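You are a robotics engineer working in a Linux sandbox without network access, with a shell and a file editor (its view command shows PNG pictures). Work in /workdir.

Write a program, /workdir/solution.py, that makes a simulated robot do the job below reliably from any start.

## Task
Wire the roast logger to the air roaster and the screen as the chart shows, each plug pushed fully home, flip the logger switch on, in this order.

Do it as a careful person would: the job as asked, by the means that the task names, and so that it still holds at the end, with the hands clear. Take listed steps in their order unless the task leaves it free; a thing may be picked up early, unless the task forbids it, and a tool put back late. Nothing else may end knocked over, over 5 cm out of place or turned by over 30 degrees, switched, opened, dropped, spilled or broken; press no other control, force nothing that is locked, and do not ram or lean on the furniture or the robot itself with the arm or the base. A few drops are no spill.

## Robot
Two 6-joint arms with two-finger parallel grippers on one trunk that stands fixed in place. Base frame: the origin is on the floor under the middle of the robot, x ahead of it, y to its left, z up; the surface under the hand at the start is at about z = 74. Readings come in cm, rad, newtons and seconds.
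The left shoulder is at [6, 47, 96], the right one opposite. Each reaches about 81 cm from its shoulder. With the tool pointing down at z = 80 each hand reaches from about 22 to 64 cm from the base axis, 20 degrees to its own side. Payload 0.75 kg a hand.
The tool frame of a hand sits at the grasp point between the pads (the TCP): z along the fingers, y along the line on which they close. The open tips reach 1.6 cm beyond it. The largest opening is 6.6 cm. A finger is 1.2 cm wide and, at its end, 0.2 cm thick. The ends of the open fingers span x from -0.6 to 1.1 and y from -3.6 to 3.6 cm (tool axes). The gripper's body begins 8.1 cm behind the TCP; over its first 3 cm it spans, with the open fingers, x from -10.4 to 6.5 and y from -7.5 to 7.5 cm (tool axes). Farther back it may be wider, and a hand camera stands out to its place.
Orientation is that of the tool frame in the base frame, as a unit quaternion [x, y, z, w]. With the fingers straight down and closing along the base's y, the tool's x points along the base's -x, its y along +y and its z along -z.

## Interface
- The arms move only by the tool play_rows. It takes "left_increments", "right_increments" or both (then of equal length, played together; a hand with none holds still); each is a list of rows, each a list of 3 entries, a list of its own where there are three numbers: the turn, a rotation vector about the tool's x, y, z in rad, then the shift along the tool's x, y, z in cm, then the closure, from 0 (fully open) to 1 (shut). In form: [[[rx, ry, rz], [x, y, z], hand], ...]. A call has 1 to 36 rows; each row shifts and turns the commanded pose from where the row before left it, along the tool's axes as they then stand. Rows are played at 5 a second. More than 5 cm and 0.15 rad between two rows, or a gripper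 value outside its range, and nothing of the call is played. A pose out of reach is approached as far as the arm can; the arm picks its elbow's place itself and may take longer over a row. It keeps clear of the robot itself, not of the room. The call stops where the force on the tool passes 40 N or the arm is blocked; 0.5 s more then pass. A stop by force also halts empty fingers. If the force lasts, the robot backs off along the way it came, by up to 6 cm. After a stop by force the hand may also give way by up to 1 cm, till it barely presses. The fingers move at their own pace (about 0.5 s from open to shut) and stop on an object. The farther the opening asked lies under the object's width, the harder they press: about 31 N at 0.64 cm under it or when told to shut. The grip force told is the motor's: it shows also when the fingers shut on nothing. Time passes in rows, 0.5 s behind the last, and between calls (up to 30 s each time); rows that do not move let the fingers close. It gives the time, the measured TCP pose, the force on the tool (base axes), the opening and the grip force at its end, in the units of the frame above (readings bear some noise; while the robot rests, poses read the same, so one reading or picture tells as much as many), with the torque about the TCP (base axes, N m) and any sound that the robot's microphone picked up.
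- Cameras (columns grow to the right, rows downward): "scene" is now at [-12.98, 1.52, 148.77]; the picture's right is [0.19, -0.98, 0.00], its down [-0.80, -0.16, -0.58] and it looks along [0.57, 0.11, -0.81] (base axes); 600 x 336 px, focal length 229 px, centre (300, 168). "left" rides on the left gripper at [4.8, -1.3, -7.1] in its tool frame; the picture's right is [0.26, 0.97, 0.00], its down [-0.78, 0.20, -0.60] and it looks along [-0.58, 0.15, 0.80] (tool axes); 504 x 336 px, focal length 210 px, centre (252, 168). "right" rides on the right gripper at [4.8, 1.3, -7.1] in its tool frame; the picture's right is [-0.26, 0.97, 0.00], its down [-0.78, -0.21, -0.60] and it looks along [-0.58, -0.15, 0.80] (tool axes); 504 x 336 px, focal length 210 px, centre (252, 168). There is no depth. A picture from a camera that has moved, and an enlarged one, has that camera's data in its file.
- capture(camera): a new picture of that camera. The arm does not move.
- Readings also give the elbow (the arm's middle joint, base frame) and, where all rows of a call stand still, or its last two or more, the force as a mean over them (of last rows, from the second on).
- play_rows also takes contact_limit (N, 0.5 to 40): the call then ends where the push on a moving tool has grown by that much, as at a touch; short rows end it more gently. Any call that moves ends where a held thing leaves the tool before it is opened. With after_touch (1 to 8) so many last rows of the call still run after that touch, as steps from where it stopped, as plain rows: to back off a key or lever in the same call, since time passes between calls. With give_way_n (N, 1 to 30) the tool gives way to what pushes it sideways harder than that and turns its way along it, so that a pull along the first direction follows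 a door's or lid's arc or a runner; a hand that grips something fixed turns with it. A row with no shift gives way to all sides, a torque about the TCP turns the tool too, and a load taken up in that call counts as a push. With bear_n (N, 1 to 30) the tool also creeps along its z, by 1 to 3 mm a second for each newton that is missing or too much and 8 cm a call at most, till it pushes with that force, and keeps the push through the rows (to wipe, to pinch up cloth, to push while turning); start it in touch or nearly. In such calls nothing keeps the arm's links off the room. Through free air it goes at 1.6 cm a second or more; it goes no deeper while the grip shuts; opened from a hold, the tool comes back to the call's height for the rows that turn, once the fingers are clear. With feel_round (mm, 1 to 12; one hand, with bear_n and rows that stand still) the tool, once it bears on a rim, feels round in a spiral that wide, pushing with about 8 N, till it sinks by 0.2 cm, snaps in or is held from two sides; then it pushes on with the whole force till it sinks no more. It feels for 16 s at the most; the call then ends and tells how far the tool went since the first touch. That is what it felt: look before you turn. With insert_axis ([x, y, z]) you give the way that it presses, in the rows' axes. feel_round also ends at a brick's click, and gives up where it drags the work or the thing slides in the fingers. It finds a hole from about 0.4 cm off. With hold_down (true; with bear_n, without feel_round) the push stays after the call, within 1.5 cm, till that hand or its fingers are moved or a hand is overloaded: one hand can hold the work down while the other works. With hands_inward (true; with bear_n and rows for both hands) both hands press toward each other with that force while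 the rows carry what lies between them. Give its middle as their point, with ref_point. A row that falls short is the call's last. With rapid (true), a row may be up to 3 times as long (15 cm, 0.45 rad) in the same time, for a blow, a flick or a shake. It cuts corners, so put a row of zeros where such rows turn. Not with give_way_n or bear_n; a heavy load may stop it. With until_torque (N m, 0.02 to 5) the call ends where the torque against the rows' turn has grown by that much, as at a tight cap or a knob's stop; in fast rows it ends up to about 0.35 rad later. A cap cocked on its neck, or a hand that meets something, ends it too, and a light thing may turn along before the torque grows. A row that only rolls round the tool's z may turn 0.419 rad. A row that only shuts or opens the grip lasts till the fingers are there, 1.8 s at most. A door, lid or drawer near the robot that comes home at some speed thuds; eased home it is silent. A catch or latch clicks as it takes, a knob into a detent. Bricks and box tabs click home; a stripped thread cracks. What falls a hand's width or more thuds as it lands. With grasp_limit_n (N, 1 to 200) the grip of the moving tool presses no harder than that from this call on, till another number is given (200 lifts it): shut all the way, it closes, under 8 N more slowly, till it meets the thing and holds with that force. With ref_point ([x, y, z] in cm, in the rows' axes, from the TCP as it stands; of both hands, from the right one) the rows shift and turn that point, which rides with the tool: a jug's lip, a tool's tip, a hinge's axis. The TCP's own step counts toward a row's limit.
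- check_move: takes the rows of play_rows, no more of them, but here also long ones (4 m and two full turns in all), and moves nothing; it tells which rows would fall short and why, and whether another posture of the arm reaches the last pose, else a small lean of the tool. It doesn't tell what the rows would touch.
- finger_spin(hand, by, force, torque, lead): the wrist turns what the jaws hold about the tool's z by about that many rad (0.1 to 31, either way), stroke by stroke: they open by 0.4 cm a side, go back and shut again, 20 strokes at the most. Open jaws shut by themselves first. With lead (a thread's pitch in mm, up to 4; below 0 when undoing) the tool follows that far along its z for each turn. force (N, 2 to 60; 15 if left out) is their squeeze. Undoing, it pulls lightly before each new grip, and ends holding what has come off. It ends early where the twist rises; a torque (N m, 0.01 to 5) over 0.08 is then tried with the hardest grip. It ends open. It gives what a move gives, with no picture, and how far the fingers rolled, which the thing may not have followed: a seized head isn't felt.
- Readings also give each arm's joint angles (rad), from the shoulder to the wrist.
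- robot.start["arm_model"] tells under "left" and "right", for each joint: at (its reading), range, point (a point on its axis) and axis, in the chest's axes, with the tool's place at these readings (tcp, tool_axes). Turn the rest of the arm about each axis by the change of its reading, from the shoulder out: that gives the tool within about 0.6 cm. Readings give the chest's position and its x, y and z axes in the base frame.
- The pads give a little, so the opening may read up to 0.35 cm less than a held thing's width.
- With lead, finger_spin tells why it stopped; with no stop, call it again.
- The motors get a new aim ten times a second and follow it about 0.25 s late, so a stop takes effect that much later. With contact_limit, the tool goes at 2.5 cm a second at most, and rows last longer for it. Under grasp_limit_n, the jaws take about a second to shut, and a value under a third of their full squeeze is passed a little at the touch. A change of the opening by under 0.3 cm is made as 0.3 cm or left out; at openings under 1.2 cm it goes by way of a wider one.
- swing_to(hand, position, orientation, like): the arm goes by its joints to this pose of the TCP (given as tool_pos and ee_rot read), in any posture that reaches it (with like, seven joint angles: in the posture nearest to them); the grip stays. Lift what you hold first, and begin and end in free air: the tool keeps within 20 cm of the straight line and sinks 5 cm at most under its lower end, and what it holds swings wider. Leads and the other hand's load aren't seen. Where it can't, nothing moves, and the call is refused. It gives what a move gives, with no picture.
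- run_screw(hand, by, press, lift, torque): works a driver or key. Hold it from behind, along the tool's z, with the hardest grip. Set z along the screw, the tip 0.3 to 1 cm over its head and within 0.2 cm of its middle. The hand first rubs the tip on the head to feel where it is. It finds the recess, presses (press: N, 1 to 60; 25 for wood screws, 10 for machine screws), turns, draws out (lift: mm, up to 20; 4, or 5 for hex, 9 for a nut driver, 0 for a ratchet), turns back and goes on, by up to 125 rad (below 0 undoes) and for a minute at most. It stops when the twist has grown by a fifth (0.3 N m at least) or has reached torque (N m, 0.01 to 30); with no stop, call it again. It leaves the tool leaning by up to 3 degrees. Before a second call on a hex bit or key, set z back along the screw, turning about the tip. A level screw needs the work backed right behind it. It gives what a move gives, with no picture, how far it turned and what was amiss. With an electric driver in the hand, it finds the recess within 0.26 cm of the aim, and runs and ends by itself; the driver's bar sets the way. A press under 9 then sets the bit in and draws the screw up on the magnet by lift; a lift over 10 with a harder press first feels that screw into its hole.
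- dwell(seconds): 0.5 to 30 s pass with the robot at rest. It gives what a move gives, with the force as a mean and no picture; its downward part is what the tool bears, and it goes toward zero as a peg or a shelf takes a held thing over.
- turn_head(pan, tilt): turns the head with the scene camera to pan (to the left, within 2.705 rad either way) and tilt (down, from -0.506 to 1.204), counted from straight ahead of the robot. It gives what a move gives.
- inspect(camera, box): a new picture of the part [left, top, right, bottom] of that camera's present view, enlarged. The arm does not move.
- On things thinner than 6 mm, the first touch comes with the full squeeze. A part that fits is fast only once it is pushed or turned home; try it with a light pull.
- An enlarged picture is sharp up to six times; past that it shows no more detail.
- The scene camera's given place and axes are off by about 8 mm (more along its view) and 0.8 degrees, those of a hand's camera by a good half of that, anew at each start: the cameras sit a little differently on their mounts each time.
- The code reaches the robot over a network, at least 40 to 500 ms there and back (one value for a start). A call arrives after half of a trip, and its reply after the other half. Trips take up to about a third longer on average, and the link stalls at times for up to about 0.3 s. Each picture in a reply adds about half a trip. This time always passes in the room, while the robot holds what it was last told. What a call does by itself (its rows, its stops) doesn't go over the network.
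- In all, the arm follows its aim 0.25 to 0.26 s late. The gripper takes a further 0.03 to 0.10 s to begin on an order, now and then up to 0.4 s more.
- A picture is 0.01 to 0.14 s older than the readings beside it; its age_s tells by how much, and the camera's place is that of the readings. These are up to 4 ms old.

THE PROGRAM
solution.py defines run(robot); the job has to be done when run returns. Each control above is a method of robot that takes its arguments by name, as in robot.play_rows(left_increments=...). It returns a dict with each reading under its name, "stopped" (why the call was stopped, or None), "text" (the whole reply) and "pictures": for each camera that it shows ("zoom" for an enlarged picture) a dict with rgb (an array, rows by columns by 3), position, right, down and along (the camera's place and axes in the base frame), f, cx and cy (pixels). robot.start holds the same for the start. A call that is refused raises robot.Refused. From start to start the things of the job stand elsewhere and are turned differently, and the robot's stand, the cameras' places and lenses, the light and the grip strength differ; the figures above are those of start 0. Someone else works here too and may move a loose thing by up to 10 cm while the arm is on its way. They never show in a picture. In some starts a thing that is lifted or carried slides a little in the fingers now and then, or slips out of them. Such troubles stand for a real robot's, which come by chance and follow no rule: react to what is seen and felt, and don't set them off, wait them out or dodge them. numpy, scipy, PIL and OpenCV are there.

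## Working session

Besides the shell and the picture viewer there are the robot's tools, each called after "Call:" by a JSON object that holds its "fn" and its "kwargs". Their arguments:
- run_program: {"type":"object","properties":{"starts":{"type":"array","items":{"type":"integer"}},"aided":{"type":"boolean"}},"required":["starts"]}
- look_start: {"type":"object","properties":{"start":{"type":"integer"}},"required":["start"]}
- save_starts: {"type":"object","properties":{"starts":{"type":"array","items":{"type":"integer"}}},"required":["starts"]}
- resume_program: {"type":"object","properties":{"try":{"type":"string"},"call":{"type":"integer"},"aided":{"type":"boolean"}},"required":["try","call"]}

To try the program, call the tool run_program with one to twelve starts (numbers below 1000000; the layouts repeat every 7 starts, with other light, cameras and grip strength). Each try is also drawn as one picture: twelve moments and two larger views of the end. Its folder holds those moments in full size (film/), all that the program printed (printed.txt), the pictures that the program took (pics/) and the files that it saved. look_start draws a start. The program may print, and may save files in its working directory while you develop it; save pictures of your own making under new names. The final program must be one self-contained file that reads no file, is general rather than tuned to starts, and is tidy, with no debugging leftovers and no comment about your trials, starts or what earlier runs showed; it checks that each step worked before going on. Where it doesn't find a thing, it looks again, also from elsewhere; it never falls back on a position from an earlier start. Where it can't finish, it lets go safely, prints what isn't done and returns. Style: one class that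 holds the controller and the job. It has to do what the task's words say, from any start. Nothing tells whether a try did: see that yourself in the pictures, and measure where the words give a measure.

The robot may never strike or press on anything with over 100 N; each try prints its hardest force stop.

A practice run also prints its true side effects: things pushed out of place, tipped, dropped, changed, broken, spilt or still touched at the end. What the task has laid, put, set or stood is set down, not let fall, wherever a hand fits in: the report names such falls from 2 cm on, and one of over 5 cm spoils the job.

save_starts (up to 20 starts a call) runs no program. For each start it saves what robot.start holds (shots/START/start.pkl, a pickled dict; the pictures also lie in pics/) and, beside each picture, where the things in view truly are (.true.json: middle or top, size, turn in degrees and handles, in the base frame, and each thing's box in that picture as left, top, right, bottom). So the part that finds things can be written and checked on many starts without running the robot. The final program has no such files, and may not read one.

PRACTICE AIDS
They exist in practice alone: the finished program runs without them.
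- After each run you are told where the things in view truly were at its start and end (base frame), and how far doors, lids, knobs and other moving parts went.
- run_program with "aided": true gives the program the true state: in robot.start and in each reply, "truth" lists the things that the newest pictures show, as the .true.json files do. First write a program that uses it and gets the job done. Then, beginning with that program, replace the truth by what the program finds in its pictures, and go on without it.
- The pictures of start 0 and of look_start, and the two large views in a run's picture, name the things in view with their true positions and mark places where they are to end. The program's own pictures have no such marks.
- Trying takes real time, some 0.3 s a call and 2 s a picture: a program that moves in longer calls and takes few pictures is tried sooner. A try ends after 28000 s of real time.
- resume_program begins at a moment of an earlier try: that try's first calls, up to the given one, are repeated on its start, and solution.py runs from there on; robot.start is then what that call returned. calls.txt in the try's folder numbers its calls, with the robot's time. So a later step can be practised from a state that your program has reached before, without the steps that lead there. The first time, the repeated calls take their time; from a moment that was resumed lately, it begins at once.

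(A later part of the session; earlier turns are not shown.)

```bash
cd /workdir && cat src/e_take.py src/f_insert.py
```

```text
    # ------------------------------------------------------------------------------ taking a plug

    def comfort(self, hand, tool):
        """How easily an arm brings the tool to a pose and draws it back; below 0 it cannot."""
        points = place(tool, gripper_hull())
        room = np.where(points[:, 2] < self.table + CASE_HEIGHT + 0.5, 0.0, np.where(points[:, 1] > 0, 6.0, 5.0))
        if (points[:, 0] > self.row_of_fronts + room).any():
            return -1.0
        plugged = [place(self.socket_pose(socket), (-2.2, 0, 0)) for socket in self.sockets if socket.done]
        if tool[2, 3] < self.table + 3.5 and any((np.abs(points - plug) < (2.4, 1.4, 0.9)).all(axis=1).any() for plug in plugged):
            return -1.0
        return min(self.ease(hand, tool), self.ease(hand, tool @ pose((0, 0, -7))))

    def direct_way(self, plug, socket):
        """The hand and grip that suit best to take a plug and put it in a socket, and the plug's pose there.

        A jack is round, so it may go in rolled toward the hand's own side, which lengthens the reach."""
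        ways = [Record(hand=hand, grip=grip_on(plug, LEAN + more), roll=pose(turn=(-SIDE[hand] * roll, 0, 0)),
                       pinch=False, cost=0.3 * abs(more) + 0.05 * roll)
                for hand in HANDS for more in (0.0, 0.13, -0.13, 0.24, -0.24)
                for roll in ((0.0, 0.4, 0.7) if socket.kind == "jack" else (0.0,))]
        for way in ways:
            way.ease = self.comfort(way.hand, self.socket_pose(socket) @ way.roll @ way.grip)
            if way.ease > 0:
                way.ease = min(way.ease, self.comfort(way.hand, self.resting(plug) @ way.grip))
        return max(ways, key=lambda way: min(way.ease, 0.18) - way.cost * (way.ease > 0) + (way.ease > 0))

    def steer(self, hand, *goals):
        """Go in short steps through some poses of the tool."""
        for goal in goals:
            if not self.nudge(hand, goal @ inverse(self.tool(hand))):
                raise Trouble(f"the {hand} hand was stopped on its way down")

    def look_closer(self, hand, plug):
        """Find a loose plug again with the hand's camera, along with any cord that runs over it."""
        view = self.look(hand, middle_of(plug), 2)
        near = self.find_plugs(view, plug.colour, middle_of(plug), (10, 10))
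        self.note("hover", view=view, plugs=near)
        for other in near:
            if alike(plug, other):
                return other, cord_over(view, other)
        self.doubted.append(plug)
        self.seen_close = near
        raise Trouble(f"the {plug.colour} plug is not where it was seen")

    def reach_for(self, plug, way, opening):
        """Bring the open fingers round a plug by sight; gives the plug, and how far to draw it back.

        The fingers go down shut and open just above the plug, so that no cord gets between them. Where
        a cord runs across the plug, they come in low from behind and push that cord ahead of them."""
        def stance(offset):
            return self.resting(plug) @ pose(offset) @ way.grip

        hand, away = way.hand, -way.grip[:3, 2]
        self.closure[hand] = 0.95
        self.travel(hand, stance(13 * away), stance(8 * away))
        plug, crossing = self.look_closer(hand, plug)
        shut, wide, last, back = [3.5 * away, 1.8 * away], [], [0.8 * away], 3.5
        if crossing and crossing > 0.55 and away[0] < -0.15 and not way.pinch and self.comfort(hand, stance((-7, 0, 1))) > 0:
            shut, wide, last, back = [(-7, 0, 4.5), (-4.6, 0, 2)], [(-3.2, 0, 0.65)], [(-0.6, 0, 0.65), (0, 0, 0.35)], 6.5
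        self.steer(hand, *map(stance, shut))
        self.set_opening(hand, opening)
        self.steer(hand, *map(stance, wide))
        view = self.look(hand, middle_of(plug), 3)
        closer = self.fit_loose_plug(view, plug.colour, self.resting(plug), (0.3, 0.15, 0.08))
        self.note("near", view=view, plugs=[closer], crossing=str(crossing), back=back, share=closer.share, p=closer.pose[:3, 3], r=Rotation.from_matrix(closer.pose[:3, :3]).as_euler("ZYX"))
        plug = closer if closer.share > 0.55 else plug
        self.steer(hand, *map(stance, last), stance((0, 0, 0)))
        self.note("miss", d=(inverse(stance((0, 0, 0))) @ self.tool(hand))[:3, 3])
        self.doubted, self.seen_close = [], []
        return plug, back

    def take(self, plug, way, clearance):
        """Grip a loose plug, or pinch its cord, and lift it; it is drawn back first, so that it hooks no cord."""
        hand = way.hand
        plug, back = self.reach_for(plug, way, 2.6 if way.pinch else shape_of(plug).body[1] + 2 * clearance)
        rest = self.resting(plug)
        if not way.pinch:
            self.shut_on(hand, plug, way.grip, rest)
        elif 0.2 < self.set_opening(hand, 0) < 1.0:
            self.held = Record(hand=hand, colour=plug.colour, grip=way.squared, rest=rest, least=0.15)
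        else:
            raise Trouble(f"the fingers did not close on the {plug.colour} cord alone")
        here, behind = self.tool(hand), level((0, 0, 0), yaw_of(rest))[:3, 0] * -1
        path = [shifted(here, behind * far + (0, 0, up)) for far, up in ((1, 0.9), (back, 1.6), (back, 6))]
        if self.comfort(hand, path[1]) < 0:
            path = [here @ pose((0, 0, -2.5)), shifted(here, (-1.5, 0, 6))]
        self.travel(hand, *path[:-1], shifted(path[-1], (min(0.0, self.row_of_fronts - 10 - path[-1][0, 3]), 0, 0)), stride=2.0)
        self.note("lifted", f=np.array(self.now[hand + "_force"]), width=self.now[hand + "_width"])
        self.check_hold()
        if self.now[hand + "_force"][2] < -13 or (not way.pinch and cord_over(*self.measure_hold())):
            raise Trouble(f"the {plug.colour} plug is caught on a cord")

    def shut_on(self, hand, plug, grip, rest):
        """Close the fingers on a plug, which sets it square between them; rest is where it may be laid down."""
        width = self.set_opening(hand, 0)
        self.note("shut", width=width)
        if abs(width + 0.1 - shape_of(plug).body[1]) > 0.15:
            raise Trouble(f"the fingers did not close on the {plug.colour} plug alone")
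        seat = inverse(self.tool(hand)) @ plug.pose
        across = np.array([0, np.sign(seat[1, 1]), 0])
        along = seat[:3, 0] * (1, 0, 1) / np.hypot(seat[0, 0], seat[2, 0])
        seat[:3] = np.column_stack([along, across, np.cross(along, across), seat[:3, 3] * (1, 0, 1)])
        self.held = Record(hand=hand, colour=plug.colour, grip=grip, rest=rest, least=0.8, seat=seat, seen=False, sure=False)

    def check_hold(self):
        if self.held and self.now[self.held.hand + "_width"] < self.held.least:
            colour, self.held = self.held.colour, None
            raise Trouble(f"the {colour} plug slipped out of the fingers")

    def measure_hold(self):
        """See how the plug sits in the fingers, since it may slide there; gives the picture and the plug in it."""
        self.check_hold()
        held = self.held
        view = self.look(held.hand, place(self.tool(held.hand) @ held.seat, (-0.3, 0, 0)), 2.3)
        guess = view.camera @ inverse(self.camera_in_tool(held.hand)) @ held.seat
        plug = self.fit_held_plug(view, held.colour, guess)
        # The distance from the camera shows only in the outline's size, so small changes of it are not trusted.
        shift = plug.pose[:3, 3] - guess[:3, 3]
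        ray = guess[:3, 3] - view.camera[:3, 3]
        along = shift @ ray / np.linalg.norm(ray)
        across = np.sqrt(max(0.0, shift @ shift - along ** 2))
        change = inverse(guess) @ plug.pose
        slid = across > 0.08 or abs(along) > 0.35 or np.linalg.norm(turn_of(change)) > 0.07
        self.note("hold", view=view, plugs=[plug], share=plug.share, merit=plug.merit, along=along, across=across, r=turn_of(change), slid=slid)
        clear = plug.share > 0.75 or plug.merit > 1.1
        held.sure = clear or (plug.merit > 0.7 and not slid)
        if clear and (slid or not held.seen):
            held.seat, held.seen = held.seat @ change, True
        return view, plug

    def let_go(self, hand):
        """Open a little, and draw the fingers back and up."""
        self.set_opening(hand, min(FULL_OPENING, self.now[hand + "_width"] + 1.0))
        self.held = None
        here = self.tool(hand)
        self.command(hand, [self.as_read(hand, shifted(here, shift)) for shift in ((-0.5, 0, 2.5), (-2, 0, 7))], 1.5)

    def lay_down(self, spot):
        """Lay the held plug on the table at a pose."""
        hand, tool = self.held.hand, spot @ self.held.grip
        self.travel(hand, *(shifted(tool, (-back, 0, up)) for back, up in ((2, 6.5), (0, 2))), stride=2.5)
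        for up in (0.7, 0.1):
            self.nudge(hand, shifted(tool, (0, 0, up)) @ inverse(self.tool(hand)))
        self.let_go(hand)

    def free_spots(self, plug, middle, yaws):
        """Poses about some y of the table at which a plug may be laid, the freest of cords first."""
        shape, scale, near, right = shape_of(plug), 5, self.row_of_fronts - 30, middle - 30
        view = self.look("scene", (self.row_of_fronts - 15, middle, self.table), 3.5)
        value = view.rgb.max(axis=2)
        taken = np.float32(np.any([*view.masks.values(), value < 0.62 * np.median(value)], axis=0))
        plan = straighten(view, taken, (near, right, self.table + 0.3), (1, 0, 0), (0, 1, 0), (30, 60), scale)
        room = ndimage.distance_transform_edt(blur(plan, 1) < 0.3) / scale
        length, width = shape.body[:2]
        outline = [(x, 0, 0) for x in (1.2, -length - 1.2)]
        outline += [(x, side * width / 2, 0) for x in np.linspace(0, -length, 4) for side in (-1, 0, 1)]
        outline += [(-length / 2, side * (width / 2 + 0.7), 0) for side in (-1, 1)]
        spots = []
        for back, y, yaw in product(np.arange(7, 21), np.arange(-14, 15), yaws):
            spot = level((self.row_of_fronts - back, middle + y, self.table + shape.body[2] / 2), yaw)
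            columns, rows = ((place(spot, outline)[:, :2] - (near, right)) * scale).astype(int).T
            spots.append((min(room[rows, columns].min(), 2.0) - 0.04 * abs(y) - 0.04 * abs(back - 13) - 0.3 * abs(yaw), spot))
        return [spot for _, spot in sorted(spots, key=lambda spot: -spot[0])]

    def ways_to_shift(self, plug, pinch):
        """The ways in which a hand can take a plug, or else its cord, to lay it elsewhere; the best first."""
        ways = []
        for hand, lean, turn in product(HANDS, (LEAN, 0.65, 0.2, 0.0), (0.0, np.pi)):
            for skew in (0.0, 0.45, -0.45, 0.85, -0.85) if pinch else (0.0,):
                grip, squared = ((pinch_behind if pinch else grip_on)(plug, lean, turn + more) for more in (skew, 0))
                ways.append(Record(hand=hand, grip=grip, squared=squared, pinch=pinch,
                                   ease=self.comfort(hand, self.resting(plug) @ grip),
                                   cost=0.1 * abs(lean - LEAN) + 0.03 * turn + 0.15 * abs(skew)))
        return sorted((way for way in ways if way.ease > 0), key=lambda way: way.cost - min(way.ease, 0.15))[:8]

    def pass_on(self, plug, socket, clearance, pinch):
        """Lay a plug where the hand that serves its socket can take it, or at least nearer to that."""
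        def ready(spot):
            swing = np.clip((spot[1, 3] - here) / 25, -0.75, 0.75)  # the cord turns the plug once it is let go
            return all(self.direct_way(Record(colour=plug.colour, pose=spot @ level((0, 0, 0), turn)), socket).ease > 0.05
                       for turn in (swing, 0))

        ways = (not pinch and self.ways_to_shift(plug, False)) or self.ways_to_shift(plug, True)
        here, there = plug.pose[1, 3], self.socket_pose(socket)[1, 3]
        middle = np.clip(here, there - 10, there + 10) if here * there > 0 else 0.0
        for yaws, final in (((0.0, 0.35, -0.35), True), ((np.copysign(np.pi / 2, yaw_of(plug.pose)),), False)):
            for spot in self.free_spots(plug, middle, yaws)[:200]:
                able = (way for way in ways if self.comfort(way.hand, spot @ way.squared) > 0.08
                        and abs(yaw_of(spot @ way.squared @ pointing((0, 0, 0)))) < 1.7)
                way = next(able, None)
                if way and (not final or ready(spot)):
                    self.note("pass", hand=way.hand, pinch=way.pinch, spot=spot[:3, 3], yaw=yaw_of(spot), lean=np.arcsin(np.hypot(*way.grip[:2, 2])))
                    self.take(plug, way, clearance)
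                    return self.lay_down(spot)
        raise Trouble(f"no hand can take the {plug.colour} plug where it lies")
    # ------------------------------------------------------------------------------ plugging in

    def sight(self, socket):
        """What takes the tool's pose as reckoned to its pose as the camera shows it against the socket."""
        view, _ = self.measure_hold()
        shape, plug = shape_of(self.held), self.tool(self.held.hand) @ self.held.seat
        for part in plug_parts(shape) + (box_corners(0, shape.nose),):
            paint_hull(view.hidden, project(view, place(plug, part)))
        reckoned = view.camera
        self.register(view, socket.front, learn=False, least=1)
        return view.camera @ inverse(reckoned)

    def held_pose(self, correction=np.eye(4)):
        return correction @ self.tool(self.held.hand) @ self.held.seat

    def home_of(self, socket):
        """The pose of the plug that goes into a socket, once it is home."""
        return self.socket_pose(socket) @ socket.way.roll

    def carry_to(self, socket):
        """Bring the held plug in front of its socket."""
        hand, mouth = self.held.hand, self.home_of(socket) @ pose((-shape_of(socket).nose[0], 0, 0))
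        askew = np.linalg.norm(turn_of(self.held.seat @ self.held.grip)) > 0.45
        if askew or not self.held.sure or self.comfort(hand, self.home_of(socket) @ inverse(self.held.seat)) < -0.15:
            raise Trouble(f"the {socket.colour} plug sits askew in the fingers")
        self.travel(hand, *(shifted(mouth @ pose((-gap, 0, 0)), (0, 0, up)) @ inverse(self.held.seat)
                            for gap, up in ((7, 3.5), (6, 0.5), (2.8, 0))))

    def enter(self, socket, aside):
        """Steer the held plug's tip into the socket by sight, with a light push; tell if it went in."""
        hand, home, nose = self.held.hand, self.home_of(socket), shape_of(socket).nose[0]
        mouth = shifted(home @ pose((-nose, 0, 0)), (0, *aside))
        for gap in (1.4, 0.7, 0.35, 0.25, 0.15, -0.6):
            plug = self.held_pose(self.sight(socket))
            tip = place(inverse(mouth) @ plug, (nose, 0, 0)) - (nose, 0, 0)
            self.note("line", tip=tip, r=turn_of(inverse(home) @ plug))
            if gap < 0.3 and np.linalg.norm(tip[1:]) < 0.1:
                gap = -0.6
            self.held.lag = self.lag(hand, home[:3, 0])
            moved = self.nudge(hand, mouth @ pose((-gap, 0, 0)) @ inverse(plug), 0.4)
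            self.check_hold()
            if not moved:
                raise Trouble(f"the {hand} hand was stopped in front of the socket")
            if gap < 0:
                break
        self.note("entered", p=(inverse(home) @ self.held_pose())[:3, 3])
        self.heard = ""
        self.push(socket, 7, 1.5 * ROCKING)
        return self.snapped(socket) or self.gap_by_sight(socket) is not None

    def grip_in_socket(self, socket, gap, backs):
        """Grip a plug that sits in its socket, a little deeper than the table allows."""
        way, plug = socket.way, Record(colour=socket.colour, pose=self.home_of(socket) @ pose((-gap, 0, 0)))
        self.held = None
        self.set_opening(way.hand, shape_of(plug).body[1] + 0.9)
        self.steer(way.hand, *(plug.pose @ pose((-0.1, 0, -0.15)) @ way.grip @ pose((0, 0, -back)) for back in backs))
        lag = self.lag(way.hand, plug.pose[:3, 0])
        self.shut_on(way.hand, plug, way.grip, shifted(plug.pose @ inverse(way.roll), (-9, 0, shape_of(plug).body[2] / 2 - SOCKET_HEIGHT)))
        self.held.lag = lag

    def gap_by_sight(self, socket):
        """How far the held plug is from home; None if it is not in the socket."""
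        offset = inverse(self.home_of(socket)) @ self.held_pose(self.sight(socket))
        nose = shape_of(socket).nose[0]
        tip = place(offset, (nose, 0, 0))
        self.note("gap", p=offset[:3, 3], tip=tip, r=turn_of(offset), sure=self.held.sure)
        square = np.linalg.norm(tip[1:]) < 0.3 and np.linalg.norm(turn_of(offset)[1:]) < 0.13
        return -offset[0, 3] if square and 0.4 < tip[0] < nose + 0.4 else None

    def snapped(self, socket):
        return bool("snap" in self.heard and (inverse(self.home_of(socket)) @ self.held_pose())[0, 3] > -0.6)

    def push(self, socket, force, sideways):
        """Push the held plug toward its home, with one side force after another."""
        hand, home = self.held.hand, self.home_of(socket)
        self.press(hand, self.held_pose()[:3, 3], [home[:3, :3] @ (force, *side) for side in sideways], self.held.lag)
        self.note("pushed", force=force, heard=self.heard, p=(inverse(home) @ self.held_pose())[:3, 3], f=np.array(self.now[hand + "_force"]), why=str(self.now["stopped"])[28:70])
        self.check_hold()

    def push_home(self, socket):
        """Push the held plug on till it snaps home, then let go; tell if it stayed in the socket.

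        Side forces jam a plug, and friction hides them, so it is rocked while the push grows."""
        hand = self.held.hand
        for attempt, forces in enumerate(((11, 16, 20, 23, 26), (20, 24, 28), (20, 26, 32))):
            if attempt:
                self.grip_in_socket(socket, gap, (1.5, 0.5, 0))
            for force in forces:
                if self.snapped(socket):
                    break
                self.push(socket, force, min(4, force / 4) * ROCKING)
            self.push(socket, min(force, 20), min(4, force / 4) * ROCKING)
            self.push(socket, 0, [(0, 0)])
            if self.snapped(socket):
                break
            gap = self.gap_by_sight(socket)
            if gap is None or gap > 0.8:
                return False
        socket.done = self.snapped(socket) or bool(gap < 0.08)
        self.let_go(hand)
        if not socket.done:
            raise Trouble(f"the {socket.colour} plug does not go home")
        return True

    def plug_in(self, socket):
        """Put the held plug in its socket; where its tip meets the rim, try a little aside."""
        self.carry_to(socket)
        for aside in ((0, -0.04), (0, -0.04), (0, -0.16), (0.12, -0.04), (-0.12, -0.04), (0, 0.08)):
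            if self.enter(socket, aside) and self.push_home(socket):
                return
            self.back_off()
            self.measure_hold()
            self.carry_to(socket)
        raise Trouble(f"the {socket.colour} plug does not enter its socket")

    def back_off(self):
        """Draw the held plug back from the sockets, to where it shows against the table."""
        here = self.tool(self.held.hand)
        self.travel(self.held.hand, shifted(here, (-3, 0, 0.3)), shifted(here, (-9, 0, 3)), stride=1.5)
        self.held.seen = False

    def push_again(self, socket):
        """Push home a plug that was left part way in."""
        way = socket.way
        self.closure[way.hand] = 1 - (shape_of(socket).body[1] + 0.9) / FULL_OPENING
        tool = self.home_of(socket) @ pose((-socket.ajar, 0, 0)) @ way.grip
        self.travel(way.hand, *(tool @ pose((0, 0, -back)) for back in (12, 6)))
        self.grip_in_socket(socket, socket.ajar, (3, 1, 0))
        self.heard = ""
        if not self.push_home(socket):
            self.back_off()
            self.measure_hold()
            self.plug_in(socket)
        socket.ajar = None

    def inspect_sockets(self):
        """See from the head which sockets hold a plug, and whether any has come loose."""
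        for hand in HANDS:
            self.park(hand)
        for front in self.fronts:
            view = self.look("scene", place(front.pose, (0, 0, 0)), 6)
            for socket in self.sockets:
                if socket.front is not front or not socket.way:
                    continue
                upright = front.pose @ pose(turn=(0, np.pi / 2, 0))
                home = level(on_plane(front.view, socket.pixel, upright), yaw_of(front.pose))
                bare = front_picture(front.view, whiteness(front.view.rgb), home, 1.1, 0.8, (2.2, 1.6), 20)
                now = front_picture(view, whiteness(view.rgb), home, 1.3, 1.0, (2.6, 2.0), 20)
                plug = max((self.fit_plug(view, socket.colour, home @ pose((-gap, 0, 0)) @ socket.way.roll,
                                          (0.6, 0.1, 0.02, 0.02, 0.01, 0.05), (0.3, 0.15, 0.1))
                            for gap in (0.1, 0.6, 1.1)), key=lambda plug: plug.share)
                gap = -(inverse(home) @ plug.pose)[0, 3]
                self.note("inspect", view=view, plugs=[plug], colour=socket.colour, like=similarity(now, bare).max(), share=plug.share, gap=gap)
                if similarity(now, bare).max() > 0.7:
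                    socket.done, socket.ajar = False, None
                elif not socket.done or (plug.share > 0.6 and gap > 0.35):
                    socket.done, socket.ajar = False, float(np.clip(gap, 0.2, 1.2))
```

```bash
cd /workdir && cat src/g_switch.py src/h_job.py src/y_note.py; cat lg.sh rg.sh vw.py mkstate.py ed.py
```

```text
    # ------------------------------------------------------------------------------ the switch

    def find_rocker(self, logger):
        """The middle of the red rocker on the logger, and where its far edge shows, in the logger's frame."""
        front, scale, half = self.front_pose(logger), 20, logger.lefts[0] + 4
        top = front @ pose((0, 0, ROCKER_HEIGHT - SOCKET_HEIGHT))
        for zoom in (6, 4):
            view = self.look("scene", place(top, (4, 0, 0)), zoom)
            red = np.float32(view.masks["red"])
            plan = straighten(view, red, place(top, (0, -half, 0)), top[:3, 0], top[:3, 1], (10, 2 * half), scale)
            for blob in blobs(opened(plan > 0.5, scale), 4 * scale ** 2):
                far = np.median(blob.mask.shape[1] - blob.mask[blob.mask.any(axis=1), ::-1].argmax(axis=1)) / scale
                self.note("rocker", view=view, centre=blob.centre / scale, box=blob.box / scale, far=far)
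                return Record(pose=top @ pose((*(blob.centre / scale - (0, half)), 0)), far=far)
        raise Trouble("the logger's switch was not found")

    def switch_on(self):
        """Press the rocker's raised far end, which is marked ON, and see that it has gone down."""
        for hand in HANDS:
            self.park(hand)
        logger = max(self.fronts, key=lambda front: len(front.kinds))
        rocker = self.find_rocker(logger)
        heel = np.array([0.748, 0, 1.6])
        for ahead in (1.3, 1.6, 1.0):
            tool = rocker.pose @ pointing((ahead, 0, 0.3), 0, LEAN) @ pose(-heel)
            hand = max(HANDS, key=lambda hand: self.ease(hand, tool))
            self.closure[hand] = 1.0
            self.travel(hand, shifted(tool, (-8, 0, 10)), shifted(tool, (0, 0, 4)))
            for up in (2.0, 0.7, 0.0):
                self.nudge(hand, shifted(tool, (0, 0, up)) @ inverse(self.tool(hand)))
            self.heard = ""
            for force in (6, 14, 28):
                self.bear(hand, np.array([0, 0, -1.0]), force)
                self.note("press", force=force, at=(inverse(rocker.pose) @ self.tool(hand) @ pose(heel))[:3, 3], heard=self.heard)
                if self.heard:
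                    break
            self.travel(hand, shifted(self.tool(hand), (0, 0, 6)), stride=1.5)
            self.park(hand)
            if self.find_rocker(logger).far < rocker.far - 0.25:
                self.switched_on = True
                return
        raise Trouble("the switch did not move")

    # ------------------------------------------------------------------------------ the job

    def possible_moves(self, plugs, sockets):
        """Pair the loose plugs with empty sockets, the left one of a lead with its left one."""
        moves = []
        for colour in LEADS:
            empty = [socket for socket in sockets if socket.colour == colour]
            loose = [plug for plug in plugs if plug.colour == colour][:len(empty)]
            costs = [[(plug.pose[1, 3] - self.socket_pose(socket)[1, 3]) ** 2 for socket in empty] for plug in loose]
            pairs = zip(*linear_sum_assignment(np.reshape(costs, (len(loose), len(empty)))))
            moves += [Record(plug=loose[i], socket=empty[j]) for i, j in pairs]
        return moves

    def best_move(self, moves):
        """The move to begin with, so that over all of them the fewest plugs get under hanging cords,
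        are dragged along, or cross the other end of their lead."""
        def ends(colour, made):
            waiting = {id(move.socket): move.plug.pose for k, move in enumerate(moves) if k not in made}
            return [waiting.get(id(socket), self.socket_pose(socket)) for socket in self.sockets if socket.colour == colour]

        @cache
        def cord(colour, made):
            return cord_between(*ends(colour, made))

        def hindrance(k, made):
            plug, total = moves[k].plug, 0.0
            for colour in {move.plug.colour for move in moves}:
                points = cord(colour, frozenset(i for i in made if moves[i].plug.colour == colour))
                if colour == plug.colour:
                    points = max(np.split(points, 2), key=lambda half: np.linalg.norm(half - plug.pose[:2, 3], axis=1).min())
                total += np.exp(-(np.linalg.norm(points - middle_of(plug)[:2], axis=1).min() / 3.5) ** 2)
            first, second = (end[:2, 3] for end in ends(plug.colour, made | {k}))
            if any(move.plug.colour == plug.colour and i not in made | {k} for i, move in enumerate(moves)):
                pair = [self.socket_pose(socket)[1, 3] for socket in self.sockets if socket.colour == plug.colour]
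                crossed = (first[1] - second[1]) * (pair[0] - pair[1]) < 0
                total += 2 * crossed + 0.3 * (np.linalg.norm(first - second) > 33)
            return total

        @cache
        def rest(made):
            return min((hindrance(k, made) + rest(made | {k}) for k in range(len(moves)) if k not in made), default=0)

        costs = [hindrance(k, frozenset()) + rest(frozenset([k])) + 0.05 * move.socket.tries ** 2 - 3 * move.socket.passed
                 for k, move in enumerate(moves)]
        return moves[int(np.argmin(costs))]

    def make_move(self, plug, socket):
        """Put a plug in its socket, or else lay it where that is easier; a stubborn one is moved by its cord."""
        way = self.direct_way(plug, socket)
        clearance, stubborn = (0.5, 0.3, 0.7)[socket.tries % 3], socket.fumbles % 3 == 2
        self.note("move", colour=plug.colour, p=plug.pose[:3, 3], yaw=yaw_of(plug.pose), to=self.socket_pose(socket)[1, 3], hand=way.hand, ease=way.ease, lean=np.arcsin(way.grip[0, 2]), roll=turn_of(way.roll)[0])
        was_passed, socket.passed = socket.passed, False
        socket.fumbles += 1
        if way.ease > 0.015 and not stubborn:
            self.take(plug, way, clearance)
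            socket.way, socket.fumbles = way, 0
            self.plug_in(socket)
        else:
            self.pass_on(plug, socket, clearance, stubborn)
            socket.passed, socket.fumbles = True, 0
            socket.tries += was_passed

    def let_go_safely(self):
        """Put down what is held, and take both hands out of the way."""
        for hand in HANDS:
            try:
                if self.held and self.held.hand == hand:
                    if self.tool(hand)[0, 3] > self.row_of_fronts - 7:
                        self.back_off()
                    self.lay_down(self.held.rest)
            except Trouble as trouble:
                print(trouble)
            if hand not in self.parked:
                self.let_go(hand)
                self.park(hand)

    def next_step(self, due):
        """Do one step toward filling these sockets; whatever fails counts as a try of its socket."""
        socket = next((socket for socket in due if socket.ajar), None)
        try:
            if socket:
                return self.push_again(socket)
            colours = {socket.colour for socket in due}
            plugs = [plug for plug in self.survey_plugs(colours) if not any(alike(plug, other) for other in self.doubted)]
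            moves = (self.possible_moves(distinct(plugs + self.seen_close), due)
                     or self.possible_moves(self.search_plugs(colours), due))
            if not moves:
                raise Trouble(f"no loose {' or '.join(colours)} plug was found")
            move = self.best_move(moves)
            socket = move.socket
            self.make_move(move.plug, socket)
        except Trouble as trouble:
            print(trouble)
            self.note("trouble", what=str(trouble))
            for failed in [socket] if socket else due:
                failed.tries += 1 if socket else 3
            self.let_go_safely()
            self.inspect_sockets()

    def wire(self):
        """Plug in the leads to the roaster, then the one to the screen, till all are seen to be in."""
        while True:
            empty = [socket for socket in self.sockets if not socket.done]
            due = [socket for socket in empty if socket.kind != "net"] or empty
            due = [socket for socket in due if socket.tries < 10]
            if not due:
                return
            self.next_step(due)
            if all(socket.done for socket in due):
                plugged = [socket for socket in self.sockets if socket.done]
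                self.inspect_sockets()
                for socket in plugged:
                    socket.tries += not socket.done

    def do_job(self):
        try:
            self.survey()
            self.wire()
            if all(socket.done for socket in self.sockets):
                self.switch_on()
        except (Trouble, self.robot.Refused) as trouble:
            print(trouble)
            self.let_go_safely()
        for colour in LEADS:
            if sum(socket.done for socket in self.sockets if socket.colour == colour) < 2:
                print(f"Not done: the {colour} lead is not plugged in at both ends.")
        print("All leads are in and the logger is on." if self.switched_on else "Not done: the logger is not on.")

    def note(self, *args, **kwargs):
        pass

#!/bin/bash
# usage: lg.sh run pattern
grep -E "$2" /workdir/runs/$1/log.txt | cut -c1-${3:-230}
#!/bin/bash
# usage: rg.sh run from to colour3
awk -v a=$2 -v b=$3 '{n=substr($1,2)+0} n>=a && n<=b' /workdir/runs/$1/log.txt | grep -vE '\] (register|survey|inspect|hover)' | sed -E "s/truth (.*\| )?($4 [^|]*\| $4 [^|]*).*/truth \2/" | cut -c1-${5:-200}
import pickle, numpy as np, cv2, sys
from job import *
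from mont import montage
def views(run):
    f=open('/workdir/runs/'+run+'/views.pkl','rb'); out=[]
    while True:
        try: tag,n,v,ps=pickle.load(f)
        except (EOFError,pickle.UnpicklingError): return out
        v=Record(**v); v.tag=tag; v.n=n; v.plugs=[Record(**p) for p in ps]; out.append(v)
def dec(v):
    if v.rgb.ndim<3: v.rgb=cv2.imdecode(v.rgb,1); v.hidden=cv2.imdecode(v.hidden,0)
    return v
def draw(v,plugs=None):
    dec(v); im=np.clip((v.rgb/255.)**0.75*265,0,255).astype(np.uint8)
    for p in v.plugs if plugs is None else plugs:
        pts=plug_outline(shape_of(p),place(inverse(p.pose),v.camera[:3,3]),0.05)[0]
        for q in project(v,place(p.pose,pts)): cv2.circle(im,tuple(np.round(q).astype(int)),1 if v.name!='scene' else 0,(255,0,255),-1)
    cv2.putText(im,'%s %d'%(v.tag,v.n),(5,25),0,0.7,(0,255,255),2); return im
if __name__=='__main__':
    ims=[]
    for a in sys.argv[3:]:
        run,ns=a.split(':'); vs=views(run)
        for n in ns.split(','): ims.append(draw(min(vs,key=lambda v:abs(v.n-int(n)))))
    montage(ims,int(sys.argv[1]),'/workdir/v/a.png',float(sys.argv[2]))
"""usage: mkstate.py run N  -> state.py (the controller's state after call N of that try)"""
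import sys,os,importlib.util,zlib,base64
from replay import *
def load(run):
    spec=importlib.util.spec_from_file_location('m','/workdir/runs/%s/solution.py'%run); m=importlib.util.module_from_spec(spec); spec.loader.exec_module(m); return m
def state_at(run,n,hook=None):
    m=load(run); os.makedirs('/tmp/rp',exist_ok=True); os.chdir('/tmp/rp'); m.Recorder=lambda r:r
    keep=[]; oi=m.X.__init__
    def ini(s,r): oi(s,r); keep.append(s)
    m.X.__init__=ini; m.X.hook=hook or (lambda s,t,k:None); m.X.log=lambda s,*a:None
    try: m.run(Replay('/workdir/runs/'+run,n))
    except Done as e: pass
    os.chdir('/workdir'); return keep[0]
if __name__=='__main__':
    w=state_at(sys.argv[1],int(sys.argv[2])); print('calls',w.robot.n,'time',w.now['time_s'])
    d={k:v for k,v in vars(w).items() if k not in('robot','logf','vf','now')}
    open('/workdir/state.py','w').write('STATE = %r\nSTATE_N = %d\n'%(base64.b64encode(zlib.compress(pickle.dumps(d))),w.robot.n))
def sub(f,a,b):
    p='/workdir/src/'+f; s=open(p).read(); assert s.count(a)>=1,(f,a); open(p,'w').write(s.replace(a,b,1))
def method(f,name,new):
    import re
    p='/workdir/src/'+f; s=open(p).read()
    m=re.search(r'(    @\w+\n)?    def %s\(.*?(?=\n    def |\n    @|\n    # ---|\Z)'%name,s,re.S); assert m,(f,name)
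    open(p,'w').write(s[:m.start()]+new.lstrip('\n')+s[m.end()+(0 if new else 1):])
```

```bash
cd /workdir && cat src/c_survey.py
```

```text
    # ------------------------------------------------------------------------------ the devices

    def find_device_edges(self, view):
        """The lines along which large things meet the table on the robot's side."""
        near, left, scale = 24.0, 52.0, 4
        plan = straighten(view, view.rgb, (near, left, self.table), (0, -1, 0), (1, 0, 0), (2 * left, 46), scale)
        _, saturation, value = hsv(plan)
        wood = np.median(saturation[:20 * scale]), np.median(value[:20 * scale])
        edges = []
        for dark, mask in ((False, (saturation < 0.6 * wood[0]) & (value > 0.7 * wood[1])),
                           (True, value < 0.5 * wood[1])):
            for blob in blobs(opened(~opened(~mask, 1.2 * scale).astype(bool), 3 * scale), 50 * scale ** 2):
                columns = np.nonzero(blob.mask.any(axis=0))[0]
                rows = blob.mask[:, columns].argmax(axis=0)
                on_line = max((np.abs(rows - slope * columns - offset) < 0.5 * scale
                               for slope in np.arange(-0.4, 0.41, 0.04)
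                               for offset in np.percentile(rows - slope * columns, [10])), key=np.sum)
                if on_line.sum() < 7 * scale or not 0 < np.median(rows[on_line]) < 40 * scale:
                    continue
                slope, offset = np.polyfit(columns[on_line], rows[on_line], 1)
                first, last = columns[np.abs(rows - slope * columns - offset) < 2.5 * scale][[0, -1]]
                middle = (first + last) / 2
                position = near + (slope * middle + offset) / scale, left - middle / scale, self.table + SOCKET_HEIGHT
                edges.append(Record(pose=level(position, np.arctan(slope)), width=(last - first) / scale, dark=dark))
        return edges

    def read_front(self, edge):
        """Find the sockets and labels on a front; None if it has no sockets."""
        view = self.look("scene", place(edge.pose, (0, 0, 2)), 6)
        grey, scale = whiteness(view.rgb), 20
        half = edge.width / 2 + 3
        image = front_picture(view, grey, edge.pose, half, 2.5, (2 * half, 5), scale)
        kinds = list(HOLES)
        scores = np.array([similarity(image, blur(socket_template(HOLES[kind], edge.dark, (3.2, 1.8), scale), 1.0))
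                           for kind in kinds])
        scores[:, cv2.dilate(image, disc(scale))[18:-17, 32:-31] - cv2.erode(image, disc(scale))[18:-17, 32:-31] < 30] = 0
        best, found = scores.max(axis=0), []
        while best.max() > 0.55:
            row, column = np.unravel_index(best.argmax(), best.shape)
            kind = scores[:, row, column].argmax()
            u, v, _ = peak(np.where(np.abs(np.arange(best.shape[1]) - column) < 5, scores[kind], 0))
            if not found or abs(1.6 - v / scale - found[0][2]) < 0.6:
                found.append((kinds[kind], half - 1.6 - u / scale, 1.6 - v / scale))
            best[:, max(0, column - 3 * scale):column + 3 * scale] = 0
        if not found:
            return None
        found.sort(key=lambda socket: -socket[1])
        pixels = project(view, place(edge.pose, [(0, y, z) for _, y, z in found]))
        lefts = SOCKET_PITCH * ((len(found) - 1) / 2 - np.arange(len(found)))
        if np.abs(np.diff([y for _, y, _ in found]) + SOCKET_PITCH).max(initial=0) > 0.5:
            return None
        return Record(view=view, dark=edge.dark, kinds=[kind for kind, _, _ in found], lefts=lefts,
                      pixels=pixels, foot=self.trace_foot(view, edge))

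    def trace_foot(self, view, edge):
        """Two pixels, left and right, on the line where a front meets the wood."""
        line = [(0, y, -SOCKET_HEIGHT) for y in np.linspace(0.33, -0.33, 25) * edge.width]
        warmth = view.rgb[..., 0].astype(np.float32) - view.rgb[..., 2]
        pixels, _ = find_edges(warmth, project(view, place(edge.pose, line)), np.tile([0.0, 1.0], (25, 1)), 14, 0)
        slope, offset = theilslopes(pixels[:, 1], pixels[:, 0], method="joint")[:2]
        return np.array([(u, slope * u + offset) for u in pixels[[0, -1], 0]])

    def fit_scene_camera(self, fronts, free_fronts):
        """Correct the head camera by the sockets it sees; free fronts are moved to suit it instead."""
        head = fronts[0].view.given

        def error(x):
            return head @ pose(x[:3], x[3:6]) @ inverse(head)

        def placed(x, k):
            return level(np.r_[x[6 + 3 * k:8 + 3 * k], self.table + SOCKET_HEIGHT], x[8 + 3 * k])

        def residual(x):
            misses = [np.diff(x[8::3]) / 0.005]
            for k, front in enumerate(fronts):
                front.view.camera = error(x) @ front.view.given
                sockets = project(front.view, place(placed(x, k), np.outer(front.lefts, (0, 1, 0))))
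                left, right = (place(inverse(placed(x, k)), on_plane(front.view, pixel, level((0, 0, self.table))))
                               for pixel in front.foot)
                misses += [(sockets - front.pixels).ravel() / 0.25, [(left[0] - right[0]) / 0.07]]
            return np.concatenate(misses)

        mean = np.r_[np.zeros(6), np.ravel([np.r_[front.pose[:2, 3], yaw_of(front.pose)] for front in fronts])]
        spread = np.r_[0.8, 0.8, 1.3, [0.014] * 3, ([10, 10, 0.5] if free_fronts else [0.1, 0.1, 0.005]) * len(fronts)]
        x, _ = fuse(mean, np.diag(spread ** 2), residual)
        self.scene_error = error(x)
        for k, front in enumerate(fronts):
            front.view.camera = self.scene_error @ front.view.given
            if free_fronts:
                front.pose = placed(x, k)

    def learn_front(self, front):
        """Make the sockets of a front, and the marks by which a hand camera will know it."""
        front.marks, grey = [], whiteness(front.view.rgb)
        for kind, left, pixel in zip(front.kinds, front.lefts, front.pixels):
            for offset, radius in HOLES[kind]:
                size = (1.0, 1.0) if radius else (1.9, 1.6)
                template = blur(socket_template([(0, radius)], front.dark, size, FRONT_SCALE), 1.0)
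                front.marks.append(Record(y=left + offset, z=0.0, template=template, label=False))
            upright = front.pose @ pose(turn=(0, np.pi / 2, 0))
            here = level(on_plane(front.view, pixel, upright), yaw_of(front.pose))
            label = front_picture(front.view, grey, here, 2.6, LABEL_RISE + 0.8, (5.2, 1.6))
            ink = np.clip((label - np.median(label)) * (1 if front.dark else -1), 0, None)
            ink[:, :8] = ink[:, -8:] = 0
            columns = np.nonzero(ink.max(axis=0) > 0.5 * ink.max())[0]
            cuts = np.linspace(columns[0], columns[-1], 1 + max(1, round(np.ptp(columns) / 50))).astype(int)
            for first, last in zip(cuts[:-1] - 6, cuts[1:] + 7):
                front.marks.append(Record(y=left + 2.6 - (first + last) / 2 / FRONT_SCALE, z=LABEL_RISE,
                                          template=label[:, first:last].copy(), label=True))
            self.sockets.append(Record(front=front, kind=kind, left=left, pixel=pixel, word=word_shape(ink),
                                       colour=None, way=None, done=False, ajar=None, passed=False, tries=0, fumbles=0))

    def find_devices(self):
        for pan, tilt in ((0, 0.78), (0.1, 0.7), (-0.1, 0.88)):
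            self.now = self.robot.turn_head(pan=pan, tilt=tilt)
            fronts = [self.read_front(edge) for edge in self.find_device_edges(self.look("scene"))]
            fronts = [front for front in fronts if front]
            if sorted(kind for front in fronts for kind in front.kinds) == sorted(2 * list(LEADS.values())):
                break
        else:
            raise Trouble("the ten sockets were not found")
        row = level((0, 0, self.table + SOCKET_HEIGHT))
        for front in fronts:
            front.pose = level(np.mean([on_plane(front.view, pixel, row) for pixel in front.pixels], axis=0))
        self.fit_scene_camera(fronts, True)
        self.fronts = fronts
        known = len(self.belief)
        shared = np.kron(np.ones((len(fronts),) * 2), np.diag([2.0, 1.5, 0.014, 0.02]) ** 2)
        self.doubt = np.pad(self.doubt, (0, 4 * len(fronts)))
        self.doubt[known:, known:] = shared + np.diag(np.tile([0.6, 0.4, 0.008, 0.02], len(fronts)) ** 2)
        for front in fronts:
            front.first = len(self.belief)
            self.belief = np.r_[self.belief, front.pose[:2, 3], yaw_of(front.pose), 0]
            self.learn_front(front)

    def front_pose(self, front, belief=None):
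        belief = self.belief if belief is None else belief
        x, y, yaw = belief[front.first:front.first + 3]
        return level((x, y, belief[24] + SOCKET_HEIGHT), yaw)

    def socket_pose(self, socket):
        return self.front_pose(socket.front) @ pose((0, socket.left, 0))

    # ------------------------------------------------------------------------------ the chart

    @staticmethod
    def find_chart_lines(rgb):
        """Both ends of each coloured line on the chart, by colour; empty if they are not all seen."""
        _, saturation, value = hsv(rgb)
        paper = blur((saturation < 0.3) & (value > 130), 5)
        found = []
        for colour, hue in HUES.items():
            tint = (np.abs((hsv(rgb)[0] - hue + 90) % 180 - 90) < (7 if hue < 40 else 25)) & (value > 70)
            for blob in blobs(tint & (saturation > (0.4 if hue < 40 else 0.2)), 30):
                left, _, width, height = blob.box
                if width > max(20, 2.5 * height) and paper[blob.mask].mean() > 0.3:
                    rows, columns = np.nonzero(blob.mask)
                    line = np.polyfit(columns, rows, 1)
                    ends = np.array([[u, np.polyval(line, u)] for u in (left, left + width - 1)])
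                    found.append((colour, ends))
        for _, ends in found:
            length = np.linalg.norm(ends[1] - ends[0])
            lines = {colour: other for colour, other in found
                     if (np.abs(other - ends) < (0.3 * length, 1.5 * length)).all()}
            if len(lines) == len(HUES):
                return lines
        return {}

    def read_chart_rows(self, view):
        """The two words that the chart joins by each lead; empty if it cannot be read."""
        lines = self.find_chart_lines(view.rgb)
        if not lines:
            return {}
        order = sorted(lines, key=lambda colour: lines[colour][:, 1].mean())
        heights = np.array([lines[colour][:, 1].mean() for colour in order])
        steps = np.r_[0, np.cumsum(np.round(np.diff(heights) / np.diff(heights).min()))]
        corners = np.array([[(u, 150 + 70 * step) for u in (220, 470)] for step in steps], np.float32)
        warp, _ = cv2.findHomography(np.concatenate([lines[colour] for colour in order]), corners.reshape(-1, 2))
        sheet = cv2.warpPerspective(view.rgb.max(axis=2), warp, (690, 560), flags=cv2.INTER_CUBIC)
        ink = np.clip(cv2.dilate(blur(sheet, 2), disc(41)) - sheet, 0, None)
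        rows = {colour: int(150 + 70 * step) for colour, step in zip(order, steps)}
        free = [150 + 70 * step for step in range(-1, 5) if step not in steps]
        rows["black"] = max(free, key=lambda row: np.percentile(ink[row - 5:row + 6, 250:440].max(axis=0), 10))
        bold = cv2.morphologyEx(ink, cv2.MORPH_OPEN, np.ones((4, 4))) > 0.4 * np.percentile(ink, 99)
        ink = ink * cv2.dilate(bold.astype(np.uint8), disc(7))
        return {colour: [word_shape(ink[row - 8:row + 24, left:left + 172]) for left in (35, 483)]
                for colour, row in rows.items()}

    def read_chart(self):
        """Give each socket the colour of the lead that the chart shows in it."""
        depth = np.mean([front.pose[0, 3] for front in self.fronts]) + 25
        for left, zoom in ((0, 2.2), (35, 2.2), (-35, 2.2), (0, 3.5), (20, 3.5), (-20, 3.5)):
            view = self.look("scene", (depth, left, self.table + 18), zoom)
            lines = self.find_chart_lines(view.rgb)
            if not lines:
                continue
            ends = np.concatenate(list(lines.values()))
            middle = on_plane(view, (ends.min(axis=0) + ends.max(axis=0)) / 2, pose((depth, 0, 0), (0, np.pi / 2, 0)))
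            rows = self.read_chart_rows(self.look("scene", middle, min(6, zoom * 145 / np.ptp(ends[:, 0]))))
            words = [(colour, word) for colour, pair in rows.items() for word in pair]
            if not words:
                continue
            likeness = np.array([[word_likeness(word, socket.word) if socket.kind == LEADS[colour] else -9
                                  for socket in self.sockets] for colour, word in words])
            picked = linear_sum_assignment(-likeness)
            self.note("chart", likeness=likeness, words=words)
            if likeness[picked].min() > 0.4:
                for i, j in zip(*picked):
                    self.sockets[j].colour = words[i][0]
                return
        raise Trouble("the chart could not be read")

    # ------------------------------------------------------------------------------ calibration

    def calibrate_mount(self, hand):
        """Learn how the camera sits on the hand from the outline of the open fingers."""
        views = []
        for y in (30, 22):
            self.travel(hand, pointing((33, y * SIDE[hand], self.table + 16)))
            views.append(self.look(hand, place(self.tool(hand), (0, 0, 0.6)), 1.7))
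        view = views[-1]
        bright = np.max([straighten(other, other.rgb.max(axis=2), *self.pixel_plane(view, other))
                         for other in views], axis=0).astype(np.float32)
        outlines = [finger_outline(side, view.opening) for side in (-1, 1)]
        active = 12 * HANDS.index(hand) + np.arange(6, 12)

        def seen(belief, outline):
            return project(view, outline, self.camera_in_tool(hand, belief))

        light = np.clip((bright - 65) / 25, -1, 1)
        reach, tips = int(view.f / 6), []
        for outline in outlines:
            corners = seen(self.belief, outline)
            drawing = np.ones(bright.shape, np.float32)
            cv2.fillPoly(drawing, [np.round(corners).astype(np.int32)], -1)
            u, v = np.round(corners[2]).astype(int)
            template = drawing[v - 20:v + 50, u - 35:u + 35]
            area = np.pad(light, reach)[v - 20:v + 50 + 2 * reach, u - 35:u + 35 + 2 * reach]
            tips.append(corners[2] + peak(similarity(area, template))[:2] - reach)
        belief, _ = fuse(self.belief, self.doubt,
                         lambda x: (seen(x, [outline[2] for outline in outlines]) - tips).ravel(), active)

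        def samples(belief):
            points, normals = [], []
            for side, outline in zip((-1, 1), outlines):
                corners = seen(belief, outline)
                for k, count in ((0, 12), (1, 5), (3, 10)):
                    along = corners[k + 1] - corners[k]
                    points += [corners[k] + t * along for t in np.linspace(0.15, 0.85, count)]
                    normals += [side * np.array([along[1], -along[0]]) / np.linalg.norm(along)] * count
            return np.array(points), np.array(normals)

        for reach in (10, 6, 3, 2):
            points, normals = samples(belief)
            edges, found = find_edges(bright, points, normals, reach, 4)

            def residual(x):
                return ((samples(x)[0] - edges) * normals).sum(axis=1)[found] / 0.8

            belief, doubt = fuse(self.belief, self.doubt, residual, active)
        self.note("mount", hand=hand, good=(np.abs(residual(belief)) < 1).sum(), errors=self.errors(hand, belief))
        if (np.abs(residual(belief)) < 1).sum() < 0.7 * len(points):
            return False
        self.belief, self.doubt = belief, doubt
        return True

    @staticmethod
    def pixel_plane(view, other):
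        """Arguments by which straighten() lays another enlargement by the same camera over a view."""
        corner = place(other.camera, np.append(-0.5 - view.centre, view.f))
        return corner, other.camera[:3, 0], other.camera[:3, 1], view.rgb.shape[1::-1], 1

    def mark_points(self, front, marks, belief):
        rise = belief[front.first + 3]
        return np.array([(0, mark.y, mark.z + rise * mark.label) for mark in marks])

    def search_front(self, view, front, wide):
        """Where the front seems to be in a hand camera's picture, found from all its marks together."""
        scale, start = (8, self.front_pose(front)) if wide else (20, self.front_pose(front))
        reach = 5.5 if wide else 1.0
        half = front.lefts[0] + 3
        sign = 1 if front.dark else -1

        def ink(image):
            size = disc(0.8 * scale)
            raised = cv2.morphologyEx(sign * image, cv2.MORPH_TOPHAT, size)
            return blur(raised, 0.15 * scale if wide else 0.08 * scale)

        template = ink(front_picture(front.view, whiteness(front.view.rgb), front.pose, half, 3.1, (2 * half, 4.2), scale))
        grey = blur(whiteness(view.rgb), max(0.5, 0.4 * view.f / 18 / scale))
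        free = 1 - cv2.dilate(view.hidden, disc(9)).astype(np.float32)
        free[[0, -1]] = free[:, [0, -1]] = 0
        pivot = on_plane(view, np.array(view.rgb.shape[1::-1]) / 2, start @ pose(turn=(0, np.pi / 2, 0)))
        ray = (pivot - view.camera[:3, 3]) / np.linalg.norm(pivot - view.camera[:3, 3])
        guesses = product(np.arange(-6, 6.1, 1.0), np.radians([-6, -3, 0, 3, 6]), np.radians([-5, 0, 5]))
        best = (-np.inf, start)
        for depth, roll, yaw in guesses if wide else [(0, 0, 0)]:
            guess = pose(pivot + depth * ray, (roll, 0, yaw)) @ pose(-pivot) @ start
            window = guess, half + reach, 3.1 + reach, (2 * (half + reach), 4.2 + 2 * reach), scale
            shown = front_picture(view, free, *window)
            seen = ink(front_picture(view, grey, *window)) * shown
            match = cv2.matchTemplate(seen, template, cv2.TM_CCORR)
            power = (cv2.matchTemplate(seen ** 2, np.ones_like(template), cv2.TM_CCORR) + 10 * scale ** 2)
            share = cv2.matchTemplate(shown, template ** 2, cv2.TM_CCORR) + 0.15 * (template ** 2).sum()
            u, v, score = peak(match / np.sqrt(power * share))
            if score > best[0]:
                best = score, guess @ pose((0, reach - u / scale, reach - v / scale))
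        return best[1]

    def match_marks(self, view, front, guess, reach):
        """The marks that are found near where a guess of the front's pose puts them, and their pixels."""
        distance = np.linalg.norm(view.camera[:3, 3] - guess[:3, 3])
        grey = blur(whiteness(view.rgb), max(0.4, 0.3 * view.f / min(distance, 16) / FRONT_SCALE))
        limit = np.array(view.rgb.shape[1::-1]) - 1
        margin = int(reach * FRONT_SCALE)
        marks, pixels = [], []
        for mark in front.marks:
            height, width = np.array(mark.template.shape) / FRONT_SCALE
            rim = [(0, mark.y + a * width * 0.4, mark.z + b * height * 0.4) for a in (-1, 0, 1) for b in (-1, 0, 1)]
            rim = np.round(project(view, place(guess, rim))).astype(int)
            if (rim < 0).any() or (rim > limit).any() or view.hidden[rim[:, 1], rim[:, 0]].any():
                continue
            edge = margin / FRONT_SCALE
            area = front_picture(view, grey, guess, mark.y + width / 2 + edge, mark.z + height / 2 + edge,
                                 (width + 2 * edge, height + 2 * edge))
            u, v, score = peak(similarity(area, mark.template))
            if score > 0.6:
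                marks.append(mark)
                pixels.append(project(view, place(guess, (0, mark.y + edge - u / FRONT_SCALE,
                                                          mark.z + edge - v / FRONT_SCALE))))
        return marks, np.array(pixels)

    def register(self, view, front, wide=False, learn=True, least=3):
        """Set a hand camera's true pose by the marks on a front, and learn from it; tell if it worked."""
        known = len(self.belief)
        play = np.array([0.0008, 0.0008, 0.0008, 0.002, 0.002, 0.002]) * (1 if learn else 4)
        mean, cov = np.r_[self.belief, np.zeros(6)], np.pad(self.doubt, (0, 6))
        cov[known:, known:] = np.diag(play ** 2)
        active = np.r_[12 * HANDS.index(view.name) + np.arange(12), 24, front.first + np.arange(4), known + np.arange(6)]
        start, guess = view.camera, self.search_front(view, front, wide)
        for reach in (0.45, 0.3, 0.15) if wide else (0.25, 0.12):
            marks, pixels = self.match_marks(view, front, guess, reach)
            if len(marks) < least:
                view.camera = start
                return False
            distance = np.linalg.norm(place(guess, self.mark_points(front, marks, mean)) - view.camera[:3, 3], axis=1)
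            spread = np.array([0.03 if mark.label else 0.012 for mark in marks]) * view.f / distance

            def residual(x):
                points = place(self.front_pose(front, x), self.mark_points(front, marks, x))
                seen = project(view, points, self.true_camera(view, x, x[known:]))
                return ((seen - pixels) / spread[:, None]).ravel()

            x, after = fuse(mean, cov, residual, active)
            view.camera = self.true_camera(view, x, x[known:])
            guess = self.front_pose(front, x)
        good = (np.abs(residual(x)).reshape(-1, 2).max(axis=1) < 2.5).sum()
        surprise = (x - mean) @ np.linalg.solve(cov, x - mean)
        self.note("register", view=view, pixels=pixels, good=good, surprise=surprise, play=x[known:] / play)
        if good < max(least, 0.7 * len(marks)) or surprise > 45:
            view.camera = start
            return False
        if learn:
            self.belief, self.doubt = x[:known], after[:known, :known]
        else:
            view.camera = self.front_pose(front) @ inverse(guess) @ view.camera
        return True

    def calibrate_arm(self, hand):
        """Learn an arm's joint errors and the places of the fronts from views of the sockets."""
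        if not (self.calibrate_mount(hand) or self.calibrate_mount(hand)):
            raise Trouble(f"the {hand} camera does not show the fingers")
        near = [socket for socket in self.sockets
                if self.ease(hand, self.socket_pose(socket) @ pointing((-4, 0, 1), 0, LEAN)) > 0]
        rich = max(self.fronts, key=lambda front: sum(socket.front is front for socket in near))
        middle = np.mean([socket.left for socket in near if socket.front is rich])
        for back, left in ((13, 0), (11, 3), (15, -3), (10, 0)):
            spot = self.front_pose(rich) @ pose((0, middle + left, 0))
            self.travel(hand, spot @ pointing((-back, 0, 6), 0, LEAN))
            if self.register(self.look(hand, place(spot, (0, 0, 1)), 1.6), rich, wide=True, least=7):
                break
        else:
            raise Trouble(f"the {hand} camera does not show the sockets")
        stances = [((-7, 0, 7), 0.0, 0.2), ((-8, 2, 2.5), -0.3, 0.5), ((-8, -2, 3.5), 0.3, 0.42)]
        for front in sorted(self.fronts, key=lambda front: front is not rich):
            lefts = [socket.left for socket in near if socket.front is front]
            seen = 0
            for k, left in enumerate(np.linspace(lefts[0], lefts[-1], 3) if lefts else []):
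                spot = self.front_pose(front) @ pose((0, left, 0))
                for position, yaw, lean in stances[k:] + stances[:k]:
                    if self.ease(hand, spot @ pointing(position, yaw, lean)) > 0:
                        break
                self.travel(hand, spot @ pointing(position, yaw, lean))
                view = self.look(hand, place(spot, (0, 0, 1)), 2.2)
                seen += self.register(view, front) or self.register(view, front, wide=True)
            if lefts and not seen:
                raise Trouble(f"the {hand} camera does not show all the sockets")
        self.park(hand)

    def survey(self):
        for hand in HANDS:
            self.park(hand)
        self.find_devices()
        self.read_chart()
        for hand in HANDS:
            self.calibrate_arm(hand)
        for front in self.fronts:
            front.pose = self.front_pose(front)
        self.fit_scene_camera(self.fronts, False)
```

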